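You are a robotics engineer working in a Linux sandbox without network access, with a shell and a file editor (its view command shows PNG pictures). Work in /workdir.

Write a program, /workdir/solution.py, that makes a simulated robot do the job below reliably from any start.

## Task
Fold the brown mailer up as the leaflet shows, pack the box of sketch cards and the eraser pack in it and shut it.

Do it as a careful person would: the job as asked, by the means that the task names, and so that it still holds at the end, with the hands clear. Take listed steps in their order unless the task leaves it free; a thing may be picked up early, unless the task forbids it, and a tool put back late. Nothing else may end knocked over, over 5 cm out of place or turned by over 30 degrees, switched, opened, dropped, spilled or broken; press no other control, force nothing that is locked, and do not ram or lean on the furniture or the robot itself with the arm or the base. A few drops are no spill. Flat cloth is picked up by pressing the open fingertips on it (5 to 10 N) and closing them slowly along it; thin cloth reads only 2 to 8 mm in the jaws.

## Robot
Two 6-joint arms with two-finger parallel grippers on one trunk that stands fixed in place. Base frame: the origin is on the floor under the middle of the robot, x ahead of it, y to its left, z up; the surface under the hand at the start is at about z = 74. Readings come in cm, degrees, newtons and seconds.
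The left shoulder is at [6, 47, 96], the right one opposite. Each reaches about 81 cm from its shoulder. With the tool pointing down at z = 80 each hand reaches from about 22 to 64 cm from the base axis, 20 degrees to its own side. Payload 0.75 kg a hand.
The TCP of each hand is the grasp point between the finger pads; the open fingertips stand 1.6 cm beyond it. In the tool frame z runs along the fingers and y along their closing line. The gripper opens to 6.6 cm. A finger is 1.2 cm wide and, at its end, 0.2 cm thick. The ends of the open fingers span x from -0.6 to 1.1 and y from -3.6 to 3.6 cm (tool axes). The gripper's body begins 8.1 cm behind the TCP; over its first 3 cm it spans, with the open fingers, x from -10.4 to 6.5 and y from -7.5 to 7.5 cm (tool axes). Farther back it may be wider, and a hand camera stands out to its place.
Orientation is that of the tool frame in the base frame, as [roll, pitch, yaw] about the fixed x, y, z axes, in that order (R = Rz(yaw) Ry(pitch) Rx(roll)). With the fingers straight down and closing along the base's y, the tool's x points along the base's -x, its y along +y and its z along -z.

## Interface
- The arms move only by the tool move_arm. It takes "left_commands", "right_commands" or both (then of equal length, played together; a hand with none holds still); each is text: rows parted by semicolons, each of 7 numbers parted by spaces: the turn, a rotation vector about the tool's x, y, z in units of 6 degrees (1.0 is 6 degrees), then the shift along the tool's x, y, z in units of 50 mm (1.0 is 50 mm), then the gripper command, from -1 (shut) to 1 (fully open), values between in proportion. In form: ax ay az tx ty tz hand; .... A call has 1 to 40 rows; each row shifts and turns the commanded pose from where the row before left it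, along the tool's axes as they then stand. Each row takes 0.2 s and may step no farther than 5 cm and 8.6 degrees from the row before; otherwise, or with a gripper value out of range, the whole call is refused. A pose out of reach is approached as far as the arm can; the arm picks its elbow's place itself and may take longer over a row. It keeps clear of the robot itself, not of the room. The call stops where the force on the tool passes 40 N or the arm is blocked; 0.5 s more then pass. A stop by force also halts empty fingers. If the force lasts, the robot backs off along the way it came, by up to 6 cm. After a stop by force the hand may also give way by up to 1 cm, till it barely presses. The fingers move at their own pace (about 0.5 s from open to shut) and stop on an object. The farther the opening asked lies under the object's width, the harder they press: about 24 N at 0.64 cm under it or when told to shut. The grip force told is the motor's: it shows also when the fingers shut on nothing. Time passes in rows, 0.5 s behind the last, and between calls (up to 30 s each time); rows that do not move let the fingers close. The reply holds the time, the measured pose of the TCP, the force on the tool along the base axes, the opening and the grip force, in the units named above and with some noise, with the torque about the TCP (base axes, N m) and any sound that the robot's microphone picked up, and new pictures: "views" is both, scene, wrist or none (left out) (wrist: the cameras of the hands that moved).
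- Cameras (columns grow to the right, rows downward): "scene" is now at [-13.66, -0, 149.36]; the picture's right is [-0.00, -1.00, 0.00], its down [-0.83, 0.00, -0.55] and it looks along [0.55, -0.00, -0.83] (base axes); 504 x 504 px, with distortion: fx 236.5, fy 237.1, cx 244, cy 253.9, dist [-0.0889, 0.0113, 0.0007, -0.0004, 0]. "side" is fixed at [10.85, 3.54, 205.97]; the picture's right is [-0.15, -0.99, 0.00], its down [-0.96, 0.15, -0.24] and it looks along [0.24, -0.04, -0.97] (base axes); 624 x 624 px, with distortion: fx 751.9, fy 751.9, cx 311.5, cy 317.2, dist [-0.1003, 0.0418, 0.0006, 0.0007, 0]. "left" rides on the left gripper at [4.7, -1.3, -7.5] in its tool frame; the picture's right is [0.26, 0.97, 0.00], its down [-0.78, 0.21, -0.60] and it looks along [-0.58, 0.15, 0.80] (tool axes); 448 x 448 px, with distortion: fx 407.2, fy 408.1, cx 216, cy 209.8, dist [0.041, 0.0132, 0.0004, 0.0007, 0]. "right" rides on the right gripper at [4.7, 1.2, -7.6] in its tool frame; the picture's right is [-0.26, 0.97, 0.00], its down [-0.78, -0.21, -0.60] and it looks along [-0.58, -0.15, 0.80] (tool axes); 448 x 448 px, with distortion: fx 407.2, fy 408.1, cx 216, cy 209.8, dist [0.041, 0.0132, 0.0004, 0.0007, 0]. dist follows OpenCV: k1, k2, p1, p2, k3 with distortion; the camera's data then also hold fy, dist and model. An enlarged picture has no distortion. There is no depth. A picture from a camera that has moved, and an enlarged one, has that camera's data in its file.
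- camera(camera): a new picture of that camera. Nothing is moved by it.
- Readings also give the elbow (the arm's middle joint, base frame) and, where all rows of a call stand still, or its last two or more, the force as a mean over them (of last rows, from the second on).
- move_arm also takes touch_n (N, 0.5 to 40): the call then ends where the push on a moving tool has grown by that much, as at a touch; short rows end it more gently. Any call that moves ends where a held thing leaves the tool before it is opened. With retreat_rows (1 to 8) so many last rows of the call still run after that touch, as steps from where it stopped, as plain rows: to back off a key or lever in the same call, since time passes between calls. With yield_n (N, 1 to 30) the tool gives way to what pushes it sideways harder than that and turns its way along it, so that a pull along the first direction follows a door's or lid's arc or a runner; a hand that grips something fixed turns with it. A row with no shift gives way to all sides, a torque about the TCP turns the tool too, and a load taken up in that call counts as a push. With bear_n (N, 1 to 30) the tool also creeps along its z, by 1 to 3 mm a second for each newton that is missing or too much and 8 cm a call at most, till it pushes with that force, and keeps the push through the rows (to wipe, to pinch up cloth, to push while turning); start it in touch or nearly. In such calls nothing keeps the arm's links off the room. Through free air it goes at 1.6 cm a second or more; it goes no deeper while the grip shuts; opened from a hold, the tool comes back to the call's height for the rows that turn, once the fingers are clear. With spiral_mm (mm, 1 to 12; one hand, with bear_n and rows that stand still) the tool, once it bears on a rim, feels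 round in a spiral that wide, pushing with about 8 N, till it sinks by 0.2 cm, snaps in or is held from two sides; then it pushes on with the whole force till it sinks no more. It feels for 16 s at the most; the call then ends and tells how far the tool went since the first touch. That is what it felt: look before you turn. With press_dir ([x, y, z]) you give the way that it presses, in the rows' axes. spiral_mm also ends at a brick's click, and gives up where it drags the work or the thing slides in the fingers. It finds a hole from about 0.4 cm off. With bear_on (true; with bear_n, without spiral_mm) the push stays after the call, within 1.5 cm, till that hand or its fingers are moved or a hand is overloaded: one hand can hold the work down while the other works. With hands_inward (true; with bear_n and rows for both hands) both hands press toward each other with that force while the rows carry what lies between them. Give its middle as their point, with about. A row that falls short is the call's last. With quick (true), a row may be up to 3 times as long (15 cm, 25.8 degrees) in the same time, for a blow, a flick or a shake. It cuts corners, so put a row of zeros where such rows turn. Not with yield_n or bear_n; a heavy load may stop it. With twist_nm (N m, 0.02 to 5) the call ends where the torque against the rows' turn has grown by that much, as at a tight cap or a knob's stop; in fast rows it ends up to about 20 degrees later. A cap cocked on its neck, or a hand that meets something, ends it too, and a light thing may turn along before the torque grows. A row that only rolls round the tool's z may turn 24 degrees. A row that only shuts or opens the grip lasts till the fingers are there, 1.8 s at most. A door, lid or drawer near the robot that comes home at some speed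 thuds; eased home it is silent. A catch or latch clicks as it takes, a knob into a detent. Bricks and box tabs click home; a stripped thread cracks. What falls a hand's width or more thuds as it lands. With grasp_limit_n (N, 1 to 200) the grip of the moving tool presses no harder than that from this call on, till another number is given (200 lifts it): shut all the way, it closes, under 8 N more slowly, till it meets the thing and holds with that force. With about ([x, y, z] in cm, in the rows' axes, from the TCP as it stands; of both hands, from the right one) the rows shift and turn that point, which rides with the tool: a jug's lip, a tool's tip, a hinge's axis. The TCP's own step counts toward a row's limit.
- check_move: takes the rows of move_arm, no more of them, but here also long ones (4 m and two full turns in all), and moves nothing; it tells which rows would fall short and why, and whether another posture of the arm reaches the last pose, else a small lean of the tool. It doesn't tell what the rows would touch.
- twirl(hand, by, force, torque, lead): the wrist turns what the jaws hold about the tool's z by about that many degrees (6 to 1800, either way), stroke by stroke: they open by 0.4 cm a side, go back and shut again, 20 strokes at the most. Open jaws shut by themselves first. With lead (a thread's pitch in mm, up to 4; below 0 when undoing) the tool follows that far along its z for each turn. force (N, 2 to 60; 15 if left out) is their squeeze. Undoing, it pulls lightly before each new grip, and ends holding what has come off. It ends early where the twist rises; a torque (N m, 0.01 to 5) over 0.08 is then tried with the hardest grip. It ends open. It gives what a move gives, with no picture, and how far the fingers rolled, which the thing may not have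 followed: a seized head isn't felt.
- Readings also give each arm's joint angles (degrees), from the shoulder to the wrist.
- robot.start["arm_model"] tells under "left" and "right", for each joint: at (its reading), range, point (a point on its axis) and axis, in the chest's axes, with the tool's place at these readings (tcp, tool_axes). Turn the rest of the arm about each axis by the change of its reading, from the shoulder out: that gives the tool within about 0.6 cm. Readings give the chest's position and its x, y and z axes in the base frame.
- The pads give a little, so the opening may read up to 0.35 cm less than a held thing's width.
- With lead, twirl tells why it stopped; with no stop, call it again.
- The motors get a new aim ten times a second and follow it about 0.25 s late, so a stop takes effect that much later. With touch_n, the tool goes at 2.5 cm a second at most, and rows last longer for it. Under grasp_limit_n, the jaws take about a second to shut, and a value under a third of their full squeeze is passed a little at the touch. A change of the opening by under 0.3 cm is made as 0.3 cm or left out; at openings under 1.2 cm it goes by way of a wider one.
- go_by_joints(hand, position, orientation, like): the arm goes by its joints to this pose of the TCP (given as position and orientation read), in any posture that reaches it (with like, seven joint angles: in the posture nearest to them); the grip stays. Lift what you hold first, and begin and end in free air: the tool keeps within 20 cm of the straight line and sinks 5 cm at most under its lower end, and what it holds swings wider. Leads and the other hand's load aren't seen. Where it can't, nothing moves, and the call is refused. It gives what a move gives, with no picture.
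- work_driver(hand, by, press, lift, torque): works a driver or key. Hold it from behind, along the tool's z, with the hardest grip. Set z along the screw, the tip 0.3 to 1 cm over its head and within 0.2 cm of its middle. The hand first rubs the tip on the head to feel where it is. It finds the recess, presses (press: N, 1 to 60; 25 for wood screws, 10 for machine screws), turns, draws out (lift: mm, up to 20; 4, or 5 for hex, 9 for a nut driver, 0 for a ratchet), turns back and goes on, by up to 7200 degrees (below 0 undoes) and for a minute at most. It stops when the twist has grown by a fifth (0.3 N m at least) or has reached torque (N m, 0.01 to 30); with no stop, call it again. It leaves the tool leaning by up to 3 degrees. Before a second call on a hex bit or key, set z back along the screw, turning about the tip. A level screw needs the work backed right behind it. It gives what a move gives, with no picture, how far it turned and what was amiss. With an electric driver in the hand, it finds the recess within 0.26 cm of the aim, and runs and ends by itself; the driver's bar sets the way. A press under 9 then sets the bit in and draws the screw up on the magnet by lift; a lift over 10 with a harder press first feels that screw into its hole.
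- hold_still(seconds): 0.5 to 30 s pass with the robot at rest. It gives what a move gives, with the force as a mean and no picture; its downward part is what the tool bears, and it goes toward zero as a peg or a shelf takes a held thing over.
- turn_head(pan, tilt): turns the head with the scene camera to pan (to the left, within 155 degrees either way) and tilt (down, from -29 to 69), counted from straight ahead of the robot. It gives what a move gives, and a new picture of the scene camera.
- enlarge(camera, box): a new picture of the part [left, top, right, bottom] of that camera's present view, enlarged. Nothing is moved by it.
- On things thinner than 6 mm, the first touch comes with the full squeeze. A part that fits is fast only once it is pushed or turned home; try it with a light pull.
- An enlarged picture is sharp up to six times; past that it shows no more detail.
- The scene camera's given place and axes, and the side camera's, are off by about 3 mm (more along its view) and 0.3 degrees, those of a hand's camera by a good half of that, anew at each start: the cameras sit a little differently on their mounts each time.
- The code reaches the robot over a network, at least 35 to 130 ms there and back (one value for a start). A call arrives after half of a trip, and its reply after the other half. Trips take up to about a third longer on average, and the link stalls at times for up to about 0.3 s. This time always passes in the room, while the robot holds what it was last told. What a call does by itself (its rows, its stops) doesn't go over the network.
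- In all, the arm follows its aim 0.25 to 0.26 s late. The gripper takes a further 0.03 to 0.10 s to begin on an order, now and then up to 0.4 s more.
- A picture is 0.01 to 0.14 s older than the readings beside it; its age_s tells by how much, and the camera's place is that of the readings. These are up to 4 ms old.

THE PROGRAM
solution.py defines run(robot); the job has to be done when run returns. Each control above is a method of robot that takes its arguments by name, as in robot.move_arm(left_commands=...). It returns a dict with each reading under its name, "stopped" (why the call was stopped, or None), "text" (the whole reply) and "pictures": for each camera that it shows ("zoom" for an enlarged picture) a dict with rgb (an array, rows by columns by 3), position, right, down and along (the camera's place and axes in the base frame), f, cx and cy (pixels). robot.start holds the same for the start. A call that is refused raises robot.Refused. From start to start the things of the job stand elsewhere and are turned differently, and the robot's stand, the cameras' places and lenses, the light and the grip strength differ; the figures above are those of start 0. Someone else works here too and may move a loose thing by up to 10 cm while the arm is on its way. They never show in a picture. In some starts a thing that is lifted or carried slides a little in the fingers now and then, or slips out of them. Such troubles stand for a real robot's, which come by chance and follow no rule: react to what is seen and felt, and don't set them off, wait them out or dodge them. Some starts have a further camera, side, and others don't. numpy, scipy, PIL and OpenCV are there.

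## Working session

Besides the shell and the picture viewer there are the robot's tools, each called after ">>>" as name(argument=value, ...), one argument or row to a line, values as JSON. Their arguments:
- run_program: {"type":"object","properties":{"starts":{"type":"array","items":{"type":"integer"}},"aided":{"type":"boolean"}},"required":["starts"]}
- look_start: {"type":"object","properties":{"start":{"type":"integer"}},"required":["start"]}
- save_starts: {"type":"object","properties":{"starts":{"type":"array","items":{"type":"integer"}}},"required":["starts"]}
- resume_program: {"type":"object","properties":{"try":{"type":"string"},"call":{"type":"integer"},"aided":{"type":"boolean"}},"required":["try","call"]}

Start 0 reads:
t: 0.0
left_position: [34.02, 9.45, 98.56]
left_orientation: [179.0, -0.7, 179.8]
left_force: [0.2, 1.1, -0.6]
left_torque: [-0.02, -0.03, -0.01]
left_opening: 6.6
left_finger_force: 0.0
left_joint angles: [53.3, 23.5, 0.0, 71.6, 0.0, 86.2, 53.0]
left_elbow: [16.4, 33.09, 121.09]
right_position: [26.42, -11.81, 106.49]
right_orientation: [-179.1, -0.6, -179.7]
right_force: [0.6, -0.6, -0.1]
right_torque: [-0.02, 0.0, -0.03]
right_opening: 6.6
right_finger_force: 0.0
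right_joint angles: [59.8, 10.1, 0.0, 76.2, 0.1, 94.8, 59.5]
right_elbow: [11.61, -37.42, 124.52]
chest position: [-0.01, 0.0, 95.98]
chest axes: [[1.0, 0.0, 0.0], [0.0, 1.0, 0.0], [0.0, 0.0, 1.0]]
head pan, tilt: [0.0, 56.6]
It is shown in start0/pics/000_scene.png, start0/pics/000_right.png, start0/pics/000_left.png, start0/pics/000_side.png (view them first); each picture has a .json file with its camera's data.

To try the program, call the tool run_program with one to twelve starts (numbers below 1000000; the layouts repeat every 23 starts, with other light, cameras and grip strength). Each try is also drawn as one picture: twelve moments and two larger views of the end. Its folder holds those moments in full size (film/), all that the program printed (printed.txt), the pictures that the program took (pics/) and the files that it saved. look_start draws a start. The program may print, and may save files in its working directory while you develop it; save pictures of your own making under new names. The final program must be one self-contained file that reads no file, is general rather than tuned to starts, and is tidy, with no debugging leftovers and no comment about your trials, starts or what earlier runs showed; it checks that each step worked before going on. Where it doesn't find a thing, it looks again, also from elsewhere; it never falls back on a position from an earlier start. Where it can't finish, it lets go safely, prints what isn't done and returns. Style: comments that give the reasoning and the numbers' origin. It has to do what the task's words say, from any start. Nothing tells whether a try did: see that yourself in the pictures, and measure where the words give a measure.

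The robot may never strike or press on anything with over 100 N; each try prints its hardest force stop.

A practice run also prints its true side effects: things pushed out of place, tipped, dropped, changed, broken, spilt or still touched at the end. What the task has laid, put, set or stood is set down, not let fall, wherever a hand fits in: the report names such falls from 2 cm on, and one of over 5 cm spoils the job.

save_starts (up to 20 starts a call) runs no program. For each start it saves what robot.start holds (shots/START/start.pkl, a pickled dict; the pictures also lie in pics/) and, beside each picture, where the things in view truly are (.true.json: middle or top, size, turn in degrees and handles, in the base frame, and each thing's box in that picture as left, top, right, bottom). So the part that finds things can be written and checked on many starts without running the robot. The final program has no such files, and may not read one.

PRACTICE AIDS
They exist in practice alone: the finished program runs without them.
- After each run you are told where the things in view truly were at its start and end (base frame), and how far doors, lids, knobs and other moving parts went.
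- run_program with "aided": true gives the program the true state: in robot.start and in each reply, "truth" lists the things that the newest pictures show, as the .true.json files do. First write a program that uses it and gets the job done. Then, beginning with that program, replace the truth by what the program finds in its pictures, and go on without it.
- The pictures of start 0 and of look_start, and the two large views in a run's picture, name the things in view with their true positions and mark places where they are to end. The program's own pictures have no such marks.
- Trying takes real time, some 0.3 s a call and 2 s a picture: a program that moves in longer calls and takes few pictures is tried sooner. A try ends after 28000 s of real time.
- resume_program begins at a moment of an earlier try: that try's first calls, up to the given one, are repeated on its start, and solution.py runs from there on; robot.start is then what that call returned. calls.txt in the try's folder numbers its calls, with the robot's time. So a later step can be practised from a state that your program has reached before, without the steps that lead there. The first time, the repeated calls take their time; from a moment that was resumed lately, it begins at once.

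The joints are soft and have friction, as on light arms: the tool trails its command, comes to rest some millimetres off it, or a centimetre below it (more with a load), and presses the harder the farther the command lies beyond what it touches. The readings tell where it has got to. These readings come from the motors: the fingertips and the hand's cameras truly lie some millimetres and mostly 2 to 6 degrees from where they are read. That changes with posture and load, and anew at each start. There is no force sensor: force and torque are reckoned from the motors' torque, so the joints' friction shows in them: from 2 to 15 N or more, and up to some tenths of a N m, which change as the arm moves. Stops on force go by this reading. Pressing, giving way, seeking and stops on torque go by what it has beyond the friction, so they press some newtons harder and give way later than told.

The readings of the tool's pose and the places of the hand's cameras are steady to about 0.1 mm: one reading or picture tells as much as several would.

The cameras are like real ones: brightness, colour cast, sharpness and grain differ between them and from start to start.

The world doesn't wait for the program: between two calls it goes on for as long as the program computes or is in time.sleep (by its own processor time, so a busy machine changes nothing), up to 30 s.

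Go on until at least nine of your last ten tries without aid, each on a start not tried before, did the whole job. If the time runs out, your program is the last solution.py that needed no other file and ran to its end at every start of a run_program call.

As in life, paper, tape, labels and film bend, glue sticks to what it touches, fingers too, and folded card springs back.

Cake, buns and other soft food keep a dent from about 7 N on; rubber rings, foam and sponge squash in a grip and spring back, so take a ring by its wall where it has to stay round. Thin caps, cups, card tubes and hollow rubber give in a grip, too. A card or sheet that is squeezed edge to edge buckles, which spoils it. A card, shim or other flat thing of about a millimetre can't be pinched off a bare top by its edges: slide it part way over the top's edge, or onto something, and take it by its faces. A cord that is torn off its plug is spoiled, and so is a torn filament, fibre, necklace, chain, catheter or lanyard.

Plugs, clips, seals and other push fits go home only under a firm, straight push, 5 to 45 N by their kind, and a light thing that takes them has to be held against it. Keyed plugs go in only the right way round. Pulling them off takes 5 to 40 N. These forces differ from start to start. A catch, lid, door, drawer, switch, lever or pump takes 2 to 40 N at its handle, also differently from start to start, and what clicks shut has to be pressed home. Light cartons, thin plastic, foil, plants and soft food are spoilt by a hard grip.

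```bash
cd /workdir; ls -laR . | head -50; cat start0/pics/*.json; nproc; python3 --version
```

```text
.:
total 16
drwxr-xr-x  4 agent agent 4096 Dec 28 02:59 .
drwxr-xr-x 22 root  root  4096 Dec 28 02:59 ..
drwxr-xr-x  2 agent agent 4096 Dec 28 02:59 pics
drwxr-xr-x  3 agent agent 4096 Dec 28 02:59 start0

./pics:
total 8
drwxr-xr-x 2 agent agent 4096 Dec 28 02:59 .
drwxr-xr-x 4 agent agent 4096 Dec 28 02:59 ..

./start0:
total 12
drwxr-xr-x 3 agent agent 4096 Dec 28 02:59 .
drwxr-xr-x 4 agent agent 4096 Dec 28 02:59 ..
drwxr-xr-x 2 agent agent 4096 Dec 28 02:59 pics

./start0/pics:
total 1312
drwxr-xr-x 2 agent agent   4096 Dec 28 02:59 .
drwxr-xr-x 3 agent agent   4096 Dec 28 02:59 ..
-rw-r--r-- 1 agent agent    269 Jan  1  1970 000_left.json
-rw-r--r-- 1 agent agent 222981 Jan  1  1970 000_left.png
-rw-r--r-- 1 agent agent    274 Jan  1  1970 000_right.json
-rw-r--r-- 1 agent agent 250331 Jan  1  1970 000_right.png
-rw-r--r-- 1 agent agent    273 Jan  1  1970 000_scene.json
-rw-r--r-- 1 agent agent 377520 Jan  1  1970 000_scene.png
-rw-r--r-- 1 agent agent    274 Jan  1  1970 000_side.json
-rw-r--r-- 1 agent agent 455077 Jan  1  1970 000_side.png
{"position": [29.4, 8.06, 106.17], "right": [-0.2523, 0.9674, 0.0207], "down": [0.7848, 0.192, 0.5894], "along": [0.5662, 0.1649, -0.8077], "f": 407.2, "cx": 216.0, "cy": 209.8, "fy": 408.1, "dist": [0.041, 0.0132, 0.0004, 0.0007, 0], "model": "radial", "age_s": 0.076}{"position": [21.75, -10.53, 114.09], "right": [0.2515, 0.9677, -0.0172], "down": [0.7835, -0.1931, 0.5907], "along": [0.5683, -0.162, -0.8067], "f": 407.2, "cx": 216.0, "cy": 209.8, "fy": 408.1, "dist": [0.041, 0.0132, 0.0004, 0.0007, 0], "model": "radial", "age_s": 0.094}{"position": [-13.66, -0.0, 149.36], "right": [-0.0002, -1.0, 0.0], "down": [-0.8349, 0.0002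, -0.5504], "along": [0.5504, -0.0001, -0.8349], "f": 236.5, "cx": 244.0, "cy": 253.9, "fy": 237.1, "dist": [-0.0889, 0.0113, 0.0007, -0.0004, 0], "model": "radial", "age_s": 0.099}{"position": [10.85, 3.54, 205.97], "right": [-0.1501, -0.9887, 0.0], "down": [-0.9595, 0.1456, -0.2412], "along": [0.2384, -0.0362, -0.9705], "f": 751.9, "cx": 311.5, "cy": 317.2, "fy": 751.9, "dist": [-0.1003, 0.0418, 0.0006, 0.0007, 0], "model": "radial", "age_s": 0.086}2
Python 3.13.15
```

View /workdir/start0/pics/000_scene.png

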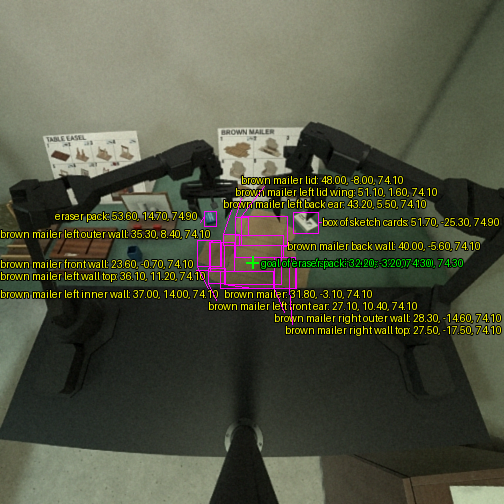

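View /workdir/start0/pics/000_side.png

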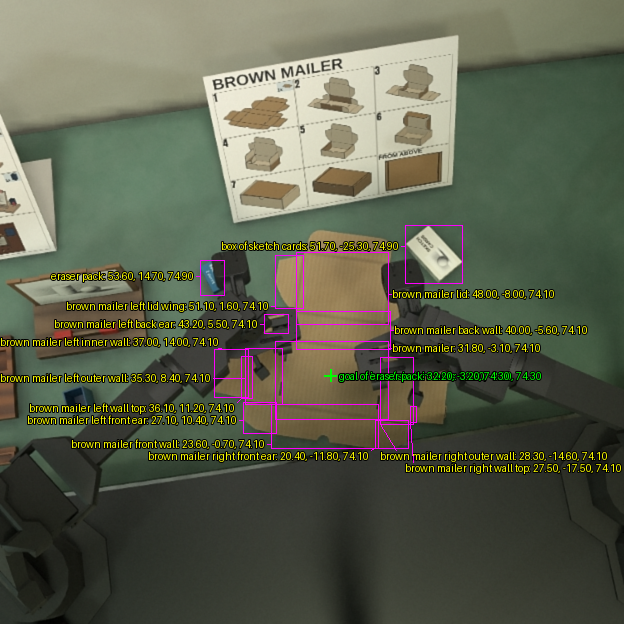

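View /workdir/start0/pics/000_left.png

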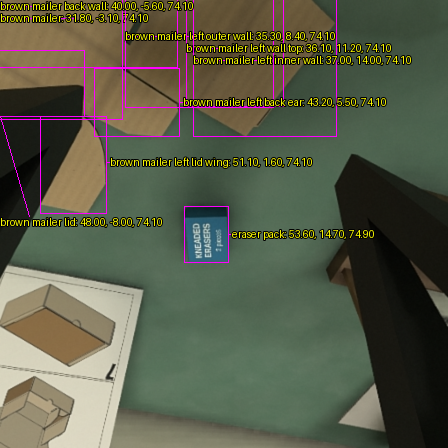

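View /workdir/start0/pics/000_right.png

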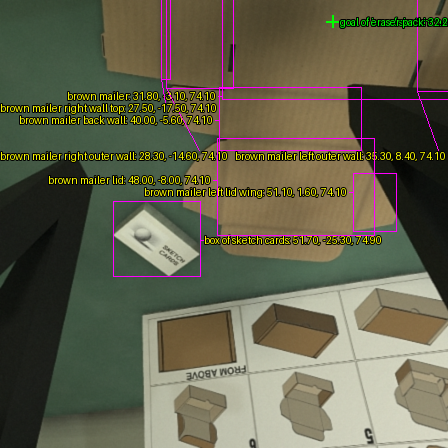

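>>> save_starts(
  starts=[0,1,2,3,4,5,6,7,8,9,10,11],
)

```text
shots/0: start.pkl, pics/000_scene.true.json, pics/000_right.true.json, pics/000_left.true.json, pics/000_side.true.json
shots/1: start.pkl, pics/000_scene.true.json, pics/000_right.true.json, pics/000_left.true.json, pics/000_side.true.json
shots/2: start.pkl, pics/000_scene.true.json, pics/000_right.true.json, pics/000_left.true.json, pics/000_side.true.json
shots/3: start.pkl, pics/000_scene.true.json, pics/000_right.true.json, pics/000_left.true.json, pics/000_side.true.json
shots/4: start.pkl, pics/000_scene.true.json, pics/000_right.true.json, pics/000_left.true.json, pics/000_side.true.json
shots/5: start.pkl, pics/000_scene.true.json, pics/000_right.true.json, pics/000_left.true.json, pics/000_side.true.json
shots/6: start.pkl, pics/000_scene.true.json, pics/000_right.true.json, pics/000_left.true.json, pics/000_side.true.json
shots/7: start.pkl, pics/000_scene.true.json, pics/000_right.true.json, pics/000_left.true.json, pics/000_side.true.json
shots/8: start.pkl, pics/000_scene.true.json, pics/000_right.true.json, pics/000_left.true.json, pics/000_side.true.json
shots/9: start.pkl, pics/000_scene.true.json, pics/000_right.true.json, pics/000_left.true.json, pics/000_side.true.json
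shots/10: start.pkl, pics/000_scene.true.json, pics/000_right.true.json, pics/000_left.true.json, pics/000_side.true.json
shots/11: start.pkl, pics/000_scene.true.json, pics/000_right.true.json, pics/000_left.true.json, pics/000_side.true.json
```

```bash
cd /workdir; cat > solution.py <<'EOF'
import pickle
def run(robot):
    print(robot.start.keys())
    print(robot.start['text'])
    print(robot.start.get('truth'))
    print(robot.start['arm_model'])
    print([m for m in dir(robot) if not m.startswith('_')])
    r = robot.enlarge(camera='side', box=[200,30,464,230])
    r = robot.enlarge(camera='side', box=[205,75,305,175])
    r = robot.enlarge(camera='side', box=[290,60,390,160])
    r = robot.enlarge(camera='side', box=[360,50,460,150])
    r = robot.enlarge(camera='side', box=[215,125,315,225])
    r = robot.enlarge(camera='side', box=[290,115,390,215])
    r = robot.enlarge(camera='side', box=[360,105,460,205])
    print(r['text'])
    print({k:v for k,v in r['pictures']['zoom'].items() if k!='rgb'})
    r = robot.enlarge(camera='side', box=[200,220,460,480])
EOF
```

```text
(no output)
```

>>> run_program(
  starts=[0],
  aided=true,
)

```text
start 0: the program ran to its end; ended at 0 s after 8 calls; force stops 0; side effects: none; picture: runs/002_start0/film.png
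truly, at the start (base frame, cm): brown mailer middle [31.8, -3.1, 74.1], turned -107.0 degrees; box of sketch cards middle [51.7, -25.3, 74.9], turned 31.0 degrees; brown mailer inside top [32.2, -3.2, 74.3], turned -107.0 degrees; eraser pack middle [53.6, 14.7, 74.9], turned -160.0 degrees; brown mailer left outer wall middle [35.3, 8.4, 74.1], turned to -0.0 degrees (shut 90.0, open 0.0); brown mailer left wall top middle [36.1, 11.2, 74.1], turned to 0.0 degrees (shut 90.0, open 0.0); brown mailer left inner wall middle [37.0, 14.0, 74.1], turned to 0.0 degrees (shut 90.0, open 0.0); brown mailer left front ear middle [27.1, 10.4, 74.1], turned to -0.0 degrees (shut 90.0, open 0.0); brown mailer left back ear middle [43.2, 5.5, 74.1], turned to 0.0 degrees (shut 90.0, open 0.0); brown mailer front wall middle [23.6, -0.7, 74.1], turned to 0.0 degrees (shut 90.0, open 0.0); brown mailer back wall middle [40.0, -5.6, 74.1], turned to -0.0 degrees (shut 90.0, open 0.0); brown mailer left lid wing middle [51.1, 1.6, 74.1], turned to 0.0 degrees (shut 90.0, open 0.0); brown mailer right outer wall middle [28.3, -14.6, 74.1], turned to -0.0 degrees (shut 90.0, open 0.0); brown mailer right wall top middle [27.5, -17.5, 74.1], turned to 0.0 degrees (shut 90.0, open 0.0); brown mailer right front ear middle [20.4, -11.8, 74.1], turned to -0.0 degrees (shut 90.0, open 0.0); brown mailer lid middle [48.0, -8.0, 74.1], turned to -0.0 degrees (shut 90.0, open 0.0)
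truly, at the end (base frame, cm): brown mailer middle [31.8, -3.1, 74.1], turned -107.0 degrees; box of sketch cards middle [51.7, -25.3, 74.9], turned 31.0 degrees; brown mailer inside top [32.2, -3.2, 74.3], turned -107.0 degrees; eraser pack middle [53.6, 14.7, 74.9], turned -160.0 degrees; brown mailer left outer wall middle [35.3, 8.4, 74.1], turned to -0.0 degrees (shut 90.0, open 0.0); brown mailer left wall top middle [36.1, 11.2, 74.1], turned to 0.0 degrees (shut 90.0, open 0.0); brown mailer left inner wall middle [37.0, 14.0, 74.1], turned to 0.0 degrees (shut 90.0, open 0.0); brown mailer left front ear middle [27.1, 10.4, 74.1], turned to -0.0 degrees (shut 90.0, open 0.0); brown mailer left back ear middle [43.2, 5.5, 74.1], turned to 0.0 degrees (shut 90.0, open 0.0); brown mailer front wall middle [23.6, -0.7, 74.1], turned to 0.0 degrees (shut 90.0, open 0.0); brown mailer back wall middle [40.0, -5.6, 74.1], turned to -0.0 degrees (shut 90.0, open 0.0); brown mailer left lid wing middle [51.1, 1.6, 74.1], turned to 0.0 degrees (shut 90.0, open 0.0); brown mailer right outer wall middle [28.3, -14.6, 74.1], turned to -0.0 degrees (shut 90.0, open 0.0); brown mailer right wall top middle [27.5, -17.5, 74.1], turned to 0.0 degrees (shut 90.0, open 0.0); brown mailer right front ear middle [20.4, -11.8, 74.1], turned to -0.0 degrees (shut 90.0, open 0.0); brown mailer lid middle [48.0, -8.0, 74.1], turned to -0.0 degrees (shut 90.0, open 0.0)
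truly, parts that move: brown mailer left outer wall turns from 90 (shut) to 0 (open) degrees: -0 at the start, -0 to -0 on the way, -0 at the end; brown mailer left wall top turns from 90 (shut) to 0 (open) degrees: 0 at the start, 0 to 0 on the way, 0 at the end; brown mailer left inner wall turns from 90 (shut) to 0 (open) degrees: 0 at the start, 0 to 0 on the way, 0 at the end; brown mailer left front ear turns from 90 (shut) to 0 (open) degrees: -0 at the start, -0 to -0 on the way, -0 at the end; brown mailer left back ear turns from 90 (shut) to 0 (open) degrees: 0 at the start, 0 to 0 on the way, 0 at the end; brown mailer front wall turns from 90 (shut) to 0 (open) degrees: 0 at the start, 0 to 0 on the way, 0 at the end; brown mailer back wall turns from 90 (shut) to 0 (open) degrees: -0 at the start, -0 to -0 on the way, -0 at the end; brown mailer left lid wing turns from 90 (shut) to 0 (open) degrees: 0 at the start, 0 to 0 on the way, 0 at the end
0.0, 0.0]}, {'name': 'brown mailer right outer wall', 'centre': [28.3, -14.6, 74.1], 'moves': 'turns', 'axis': [-0.96, 0.29, 0.0], 'pivot': [29.1, -12.1, 74.1], 'now': -0.0, 'shut_open': [90.0, 0.0]}, {'name': 'brown mailer right wall top', 'centre': [27.5, -17.5, 74.1], 'moves': 'turns', 'axis': [-0.96, 0.29, 0.0], 'pivot': [27.6, -17.1, 74.1], 'now': 0.0, 'shut_open': [90.0, 0.0]}, {'name': 'brown mailer right front ear', 'centre': [20.4, -11.8, 74.1], 'handles': [[20.2, -13.9, 74.1]], 'moves': 'turns', 'axis': [-0.96, 0.29, 0.0], 'pivot': [21.0, -9.2, 74.1], 'now': -0.0, 'shut_open': [90.0, 0.0]}, {'name': 'brown mailer lid', 'centre': [48.0, -8.0, 74.1], 'moves': 'turns', 'axis': [-0.29, -0.96, 0.0], 'pivot': [42.5, -6.4, 74.1], 'now': -0.0, 'shut_open': [90.0, 0.0]}]
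{'left': {'at': [53.26, 23.46, 0.0, 71.57, 0.01, 86.24, 53.03], 'range': [[-175.0, 175.0], [-104.0, 70.0], [0.0, 0.0], [2.0, 178.0], [-175.0, 175.0], [-105.0, 126.0], [-175.0, 175.0]], 'point': [[6.0, 47.0, -4.81], [6.0, 47.0, 0.0], [6.0, 47.0, 0.0], [16.41, 33.05, 25.15], [28.33, 17.08, 23.39], [34.29, 9.1, 22.52], [34.15, 9.29, 12.04]], 'axis': [[0.0, 0.0, -1.0], [0.8014, 0.5981, 0.0], [0.0, 0.0, 0.0], [0.8014, 0.5981, 0.0], [-0.5958, 0.7983, 0.0878], [0.8014, 0.5982, -0.0002], [0.0135, -0.0178, 0.9998]], 'slides': [False, False, False, False, False, False, False], 'tcp': [34.02, 9.46, 2.55], 'tool_axes': [[-0.9999, 0.0032, 0.0128], [0.0034, 0.9998, 0.0177], [-0.0127, 0.0178, -0.9998]]}, 'right': {'at': [59.82, 10.07, 0.0, 76.18, 0.11, 94.81, 59.48], 'range': [[-175.0, 175.0], [-104.0, 70.0], [0.0, 0.0], [2.0, 178.0], [-175.0, 175.0], [-105.0, 126.0], [-175.0, 175.0]], 'point': [[6.0, -47.0, -4.8], [6.0, -47.0, 0.0], [6.0, -47.0, 0.0], [11.59, -37.4, 28.5], [21.62, -20.14, 29.8], [26.63, -11.52, 30.45], [26.52, -11.67, 19.98]], 'axis': [[0.0, 0.0, 1.0], [-0.8645, 0.5027, 0.0], [0.0, 0.0, 0.0], [-0.8645, 0.5027, 0.0], [0.5016, 0.8626, 0.0653], [-0.8645, 0.5026, 0.0019], [-0.0109, -0.0151, -0.9998]], 'slides': [False, False, False, False, False, False, False], 'tcp': [26.42, -11.82, 10.48], 'tool_axes': [[-0.9999, -0.0052, 0.0102], [-0.0053, 0.9999, -0.0151], [-0.0101, -0.0151, -0.9998]]}}
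['Refused', 'start']
6.11 times; it has an f, cx and cy of its own
{'position': array([ 10.85,   3.54, 205.97]), 'right': array([-0.1501, -0.9887,  0.    ]), 'down': array([-0.9595,  0.1456, -0.2412]), 'along': array([ 0.2384, -0.0362, -0.9705]), 'f': 4590.5, 'cx': -295.0, 'cy': 1310.8, 'age_s': 0.095}
```

```bash
cd /workdir; ls runs/* runs/002_start0/*; cat runs/002_start0/calls.txt; python3 -c "
import json
for c in ['scene','side']:
  d=json.load(open(f'shots/0/pics/000_{c}.true.json'))
  print(type(d))
  for t in (d if isinstance(d,list) else d['things']): print(t)
"; head -c 2500 runs/002_start0/printed.txt
```

```text
runs/002_start0/calls.txt
runs/002_start0/film.png
runs/002_start0/printed.txt
runs/002_start0/solution.py

runs/002_start0:
calls.txt
film
film.png
pics
printed.txt
solution.py

runs/002_start0/film:
00_0s.png
01_0s.png
02_0s.png
03_0s.png
04_0s.png
05_0s.png
06_0s.png
07_0s.png
08_0s.png
09_0s.png
10_0s.png
11_0s.png

runs/002_start0/pics:
000_left.json
000_left.png
000_right.json
000_right.png
000_scene.json
000_scene.png
000_side.json
000_side.png
001_zoom.json
001_zoom.png
002_zoom.json
002_zoom.png
003_zoom.json
003_zoom.png
004_zoom.json
004_zoom.png
005_zoom.json
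005_zoom.png
006_zoom.json
006_zoom.png
007_zoom.json
007_zoom.png
008_zoom.json
008_zoom.png
1 0.1 s enlarge
2 0.1 s enlarge
3 0.2 s enlarge
4 0.2 s enlarge
5 0.3 s enlarge
6 0.3 s enlarge
7 0.4 s enlarge
8 0.5 s enlarge
<class 'dict'>
{'name': 'brown mailer', 'centre': [31.8, -3.1, 74.1], 'size': [18.6, 11.8, 0.3], 'yaw': -107.0, 'tilt': 0, 'foot_top_z': [74.0, 74.3], 'box': [224, 245, 281, 284]}
{'name': 'box of sketch cards', 'centre': [51.7, -25.3, 74.9], 'size': [9.2, 5.6, 1.8], 'yaw': 31.0, 'tilt': 0, 'foot_top_z': [74.0, 75.8], 'box': [293, 212, 318, 233]}
{'name': 'brown mailer inside', 'top': [32.2, -3.2, 74.3], 'size': [14.2, 9.1], 'yaw': -107.0}
{'name': 'eraser pack', 'centre': [53.6, 14.7, 74.9], 'size': [5.6, 4.0, 1.8], 'yaw': -160.0, 'tilt': 0, 'foot_top_z': [74.0, 75.8], 'box': [204, 211, 216, 226]}
{'name': 'brown mailer left outer wall', 'centre': [35.3, 8.4, 74.1], 'moves': 'turns', 'axis': [0.96, -0.29, 0.0], 'pivot': [34.5, 5.8, 74.1], 'now': -0.0, 'shut_open': [90.0, 0.0], 'box': [210, 242, 234, 271]}
{'name': 'brown mailer left wall top', 'centre': [36.1, 11.2, 74.1], 'moves': 'turns', 'axis': [0.96, -0.29, 0.0], 'pivot': [36.0, 10.9, 74.1], 'now': 0.0, 'shut_open': [90.0, 0.0], 'box': [209, 242, 221, 266]}
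{'name': 'brown mailer left inner wall', 'centre': [37.0, 14.0, 74.1], 'handles': [[37.5, 15.8, 74.1]], 'moves': 'turns', 'axis': [0.96, -0.29, 0.0], 'pivot': [36.2, 11.5, 74.1], 'now': 0.0, 'shut_open': [90.0, 0.0], 'box': [197, 240, 220, 266]}
{'name': 'brown mailer left front ear', 'centre': [27.1, 10.4, 74.1], 'handles': [[28.1, 12.3, 74.1]], 'moves': 'turns', 'axis': [0.96, -0.29, 0.0], 'pivot': [26.1, 8.0, 74.1], 'now': -0.0, 'shut_open': [90.0, 0.0], 'box': [208, 268, 225, 283]}
{'name': 'brown mailer left back ear', 'centre': [43.2, 5.5, 74.1], 'handles': [[43.4, 7.7, 74.1]], 'moves': 'turns', 'axis': [0.96, -0.29, 0.0], 'pivot': [42.7, 3.0, 74.1], 'now': 0.0, 'shut_open': [90.0, 0.0], 'box': [223, 234, 239, 245]}
{'name': 'brown mailer front wall', 'centre': [23.6, -0.7, 74.1], 'moves': 'turns', 'axis': [0.29, 0.96, 0.0], 'pivot': [26.2, -1.4, 74.1], 'now': 0.0, 'shut_open': [90.0, 0.0], 'box': [220, 271, 273, 288]}
{'name': 'brown mailer back wall', 'centre': [40.0, -5.6, 74.1], 'moves': 'turns', 'axis': [-0.29, -0.96, 0.0], 'pivot': [37.5, -4.8, 74.1], 'now': -0.0, 'shut_open': [90.0, 0.0], 'box': [235, 235, 283, 257]}
{'name': 'brown mailer left lid wing', 'centre': [51.1, 1.6, 74.1], 'handles': [[52.8, 2.9, 74.1]], 'moves': 'turns', 'axis': [0.96, -0.29, 0.0], 'pivot': [50.2, -0.1, 74.1], 'now': 0.0, 'shut_open': [90.0, 0.0], 'box': [235, 217, 248, 235]}
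{'name': 'brown mailer right outer wall', 'centre': [28.3, -14.6, 74.1], 'moves': 'turns', 'axis': [-0.96, 0.29, 0.0], 'pivot': [29.1, -12.1, 74.1], 'now': -0.0, 'shut_open': [90.0, 0.0], 'box': [274, 257, 295, 288]}
{'name': 'brown mailer right wall top', 'centre': [27.5, -17.5, 74.1], 'moves': 'turns', 'axis': [-0.96, 0.29, 0.0], 'pivot': [27.6, -17.1, 74.1], 'now': 0.0, 'shut_open': [90.0, 0.0], 'box': [289, 261, 296, 288]}
{'name': 'brown mailer right front ear', 'centre': [20.4, -11.8, 74.1], 'handles': [[20.2, -13.9, 74.1]], 'moves': 'turns', 'axis': [-0.96, 0.29, 0.0], 'pivot': [21.0, -9.2, 74.1], 'now': -0.0, 'shut_open': [90.0, 0.0]}
{'name': 'brown mailer lid', 'centre': [48.0, -8.0, 74.1], 'moves': 'turns', 'axis': [-0.29, -0.96, 0.0], 'pivot': [42.5, -6.4, 74.1], 'now': -0.0, 'shut_open': [90.0, 0.0], 'box': [241, 216, 287, 245]}
<class 'dict'>
{'name': 'brown mailer', 'centre': [31.8, -3.1, 74.1], 'size': [18.6, 11.8, 0.3], 'yaw': -107.0, 'tilt': 0, 'foot_top_z': [74.0, 74.3], 'box': [275, 341, 388, 419]}
{'name': 'box of sketch cards', 'centre': [51.7, -25.3, 74.9], 'size': [9.2, 5.6, 1.8], 'yaw': 31.0, 'tilt': 0, 'foot_top_z': [74.0, 75.8], 'box': [405, 225, 462, 283]}
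{'name': 'brown mailer inside', 'top': [32.2, -3.2, 74.3], 'size': [14.2, 9.1], 'yaw': -107.0}
{'name': 'eraser pack', 'centre': [53.6, 14.7, 74.9], 'size': [5.6, 4.0, 1.8], 'yaw': -160.0, 'tilt': 0, 'foot_top_z': [74.0, 75.8], 'box': [200, 260, 224, 295]}
{'name': 'brown mailer left outer wall', 'centre': [35.3, 8.4, 74.1], 'moves': 'turns', 'axis': [0.96, -0.29, 0.0], 'pivot': [34.5, 5.8, 74.1], 'now': -0.0, 'shut_open': [90.0, 0.0], 'box': [245, 348, 282, 404]}
{'name': 'brown mailer left wall top', 'centre': [36.1, 11.2, 74.1], 'moves': 'turns', 'axis': [0.96, -0.29, 0.0], 'pivot': [36.0, 10.9, 74.1], 'now': 0.0, 'shut_open': [90.0, 0.0], 'box': [241, 356, 252, 398]}
{'name': 'brown mailer left inner wall', 'centre': [37.0, 14.0, 74.1], 'handles': [[37.5, 15.8, 74.1]], 'moves': 'turns', 'axis': [0.96, -0.29, 0.0], 'pivot': [36.2, 11.5, 74.1], 'now': 0.0, 'shut_open': [90.0, 0.0], 'box': [214, 349, 248, 397]}
{'name': 'brown mailer left front ear', 'centre': [27.1, 10.4, 74.1], 'handles': [[28.1, 12.3, 74.1]], 'moves': 'turns', 'axis': [0.96, -0.29, 0.0], 'pivot': [26.1, 8.0, 74.1], 'now': -0.0, 'shut_open': [90.0, 0.0], 'box': [243, 402, 276, 433]}
{'name': 'brown mailer left back ear', 'centre': [43.2, 5.5, 74.1], 'handles': [[43.4, 7.7, 74.1]], 'moves': 'turns', 'axis': [0.96, -0.29, 0.0], 'pivot': [42.7, 3.0, 74.1], 'now': 0.0, 'shut_open': [90.0, 0.0], 'box': [264, 314, 288, 333]}
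{'name': 'brown mailer front wall', 'centre': [23.6, -0.7, 74.1], 'moves': 'turns', 'axis': [0.29, 0.96, 0.0], 'pivot': [26.2, -1.4, 74.1], 'now': 0.0, 'shut_open': [90.0, 0.0], 'box': [271, 404, 378, 448]}
{'name': 'brown mailer back wall', 'centre': [40.0, -5.6, 74.1], 'moves': 'turns', 'axis': [-0.29, -0.96, 0.0], 'pivot': [37.5, -4.8, 74.1], 'now': -0.0, 'shut_open': [90.0, 0.0], 'box': [296, 311, 390, 349]}
{'name': 'brown mailer left lid wing', 'centre': [51.1, 1.6, 74.1], 'handles': [[52.8, 2.9, 74.1]], 'moves': 'turns', 'axis': [0.96, -0.29, 0.0], 'pivot': [50.2, -0.1, 74.1], 'now': 0.0, 'shut_open': [90.0, 0.0], 'box': [275, 255, 303, 308]}
{'name': 'brown mailer right outer wall', 'centre': [28.3, -14.6, 74.1], 'moves': 'turns', 'axis': [-0.96, 0.29, 0.0], 'pivot': [29.1, -12.1, 74.1], 'now': -0.0, 'shut_open': [90.0, 0.0], 'box': [380, 357, 413, 424]}
{'name': 'brown mailer right wall top', 'centre': [27.5, -17.5, 74.1], 'moves': 'turns', 'axis': [-0.96, 0.29, 0.0], 'pivot': [27.6, -17.1, 74.1], 'now': 0.0, 'shut_open': [90.0, 0.0], 'box': [410, 406, 416, 422]}
{'name': 'brown mailer right front ear', 'centre': [20.4, -11.8, 74.1], 'handles': [[20.2, -13.9, 74.1]], 'moves': 'turns', 'axis': [-0.96, 0.29, 0.0], 'pivot': [21.0, -9.2, 74.1], 'now': -0.0, 'shut_open': [90.0, 0.0], 'box': [375, 420, 408, 448]}
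{'name': 'brown mailer lid', 'centre': [48.0, -8.0, 74.1], 'moves': 'turns', 'axis': [-0.29, -0.96, 0.0], 'pivot': [42.5, -6.4, 74.1], 'now': -0.0, 'shut_open': [90.0, 0.0], 'box': [296, 252, 388, 324]}
dict_keys(['stopped', 'text', 't', 'left_position', 'left_orientation', 'left_force', 'left_torque', 'left_opening', 'left_finger_force', 'left_joint angles', 'left_elbow', 'right_position', 'right_orientation', 'right_force', 'right_torque', 'right_opening', 'right_finger_force', 'right_joint angles', 'right_elbow', 'chest position', 'chest axes', 'head pan, tilt', 'truth', 'pictures', 'arm_model'])
t: 0.0
left_position: [34.02, 9.45, 98.56]
left_orientation: [179.0, -0.7, 179.8]
left_force: [0.2, 1.1, -0.6]
left_torque: [-0.02, -0.03, -0.01]
left_opening: 6.6
left_finger_force: 0.0
left_joint angles: [53.3, 23.5, 0.0, 71.6, 0.0, 86.2, 53.0]
left_elbow: [16.4, 33.09, 121.09]
right_position: [26.42, -11.81, 106.49]
right_orientation: [-179.1, -0.6, -179.7]
right_force: [0.6, -0.6, -0.1]
right_torque: [-0.02, 0.0, -0.03]
right_opening: 6.6
right_finger_force: 0.0
right_joint angles: [59.8, 10.1, 0.0, 76.2, 0.1, 94.8, 59.5]
right_elbow: [11.61, -37.42, 124.52]
chest position: [-0.01, 0.0, 95.98]
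chest axes: [[1.0, 0.0, 0.0], [0.0, 1.0, 0.0], [0.0, 0.0, 1.0]]
head pan, tilt: [0.0, 56.6]
[{'name': 'brown mailer', 'centre': [31.8, -3.1, 74.1], 'size': [18.6, 11.8, 0.3], 'yaw': -107.0, 'tilt': 0, 'foot_top_z': [74.0, 74.3]}, {'name': 'box of sketch cards', 'centre': [51.7, -25.3, 74.9], 'size': [9.2, 5.6, 1.8], 'yaw': 31.0, 'tilt': 0, 'foot_top_z': [74.0, 75.8]}, {'name': 'brown mailer inside', 'top': [32.2, -3.2, 74.3], 'size': [14.2, 9.1], 'yaw': -107.0}, {'name': 'eraser pack', 'centre': [53.6, 14.7, 74.9], 'size': [5.6, 4.0, 1.8], 'yaw': -160.0, 'tilt': 0, 'foot_top_z': [74.0, 75.8]}, {'name': 'brown mailer left outer wall', 'centre': [35.3, 8.4, 74.1], 'moves': 'turns', 'axis': [0.96, -0.29, 0.0], 'pivot': [34.5, 5.8, 74.1], 'now': -0.0, 'shut_open': [90.0, 0.0]}, {'name': 'brown mailer left wall top', 'centre': [36.1, 11.2, 74.1], 'moves': 'turns', 'axis': [0.96, -0.29, 0.0], 'pivot': [36.0, 10.9, 74.1], 'now': 0.0, 'shut_open': [90.0, 0.0]}, {'name': 'brown mailer left inner wall', 'centre': [37.0, 14.0, 74.1], 'handles': [[37.5, 15.8, 74.1]], 'moves': 'turns', 'axis': [0.96, -0.29, 0.0], 'pivot': [36.2, 11.5, 74.1], 'now': 0.0, 'shut_open': [90.0, 0.0]}, {'name': 'brown mailer left front ear', 'centre': [27.1, 10.4, 74.1], 'handles': [[28.1, 12.3, 74.1]], 'moves': 'turns', 'axis': [0.96, -0.29, 0.0], 'pivot': [26.1, 8.0, 74.1], 'now': -0.0, 'shut_open': [90.0, 0.0]}, {'name': 'brown mailer left back ear', 'centre': [43.2, 5.5, 74.1], 'handles': [[43.4, 7
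```

View /workdir/runs/002_start0/pics/001_zoom.png

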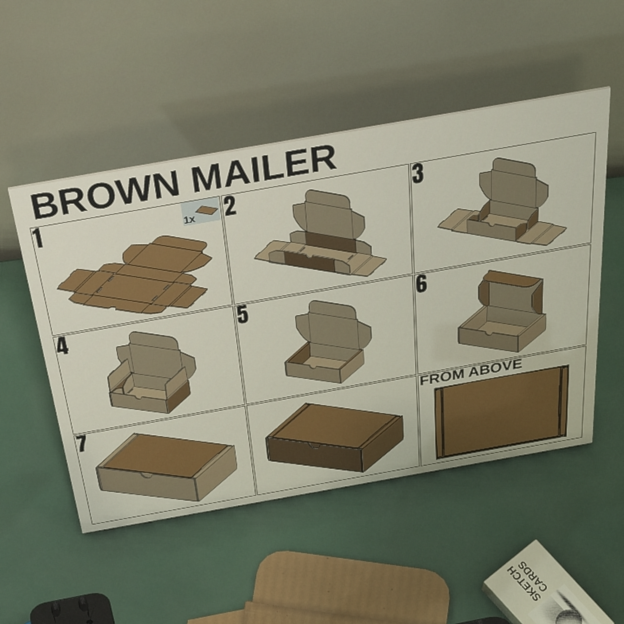

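View /workdir/runs/002_start0/pics/008_zoom.png

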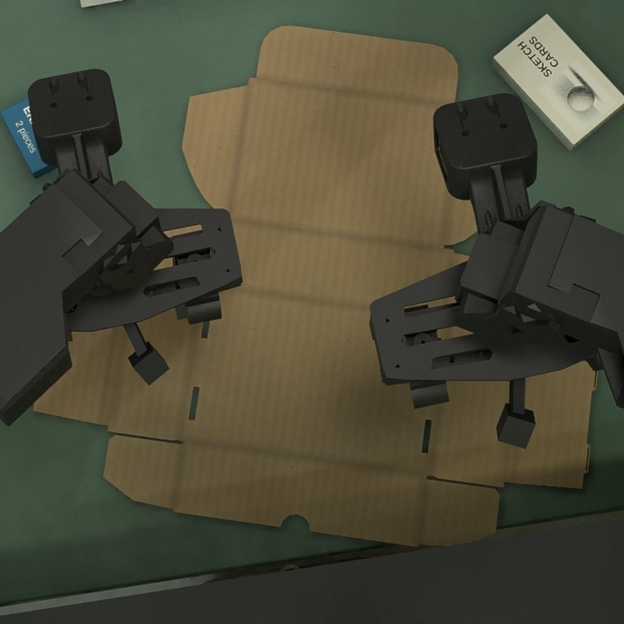

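```bash
cd /workdir; python3 -c "
from PIL import Image
ims=[Image.open(f'runs/002_start0/pics/00{i}_zoom.png') for i in range(2,8)]
print([i.size for i in ims])
w,h=ims[0].size
o=Image.new('RGB',(3*w,2*h))
for k,i in enumerate(ims): o.paste(i,((k%3)*w,(k//3)*h))
o.save('pics/leaf.png')
"
```

```text
[(624, 624), (624, 624), (624, 624), (624, 624), (624, 624), (624, 624)]
```

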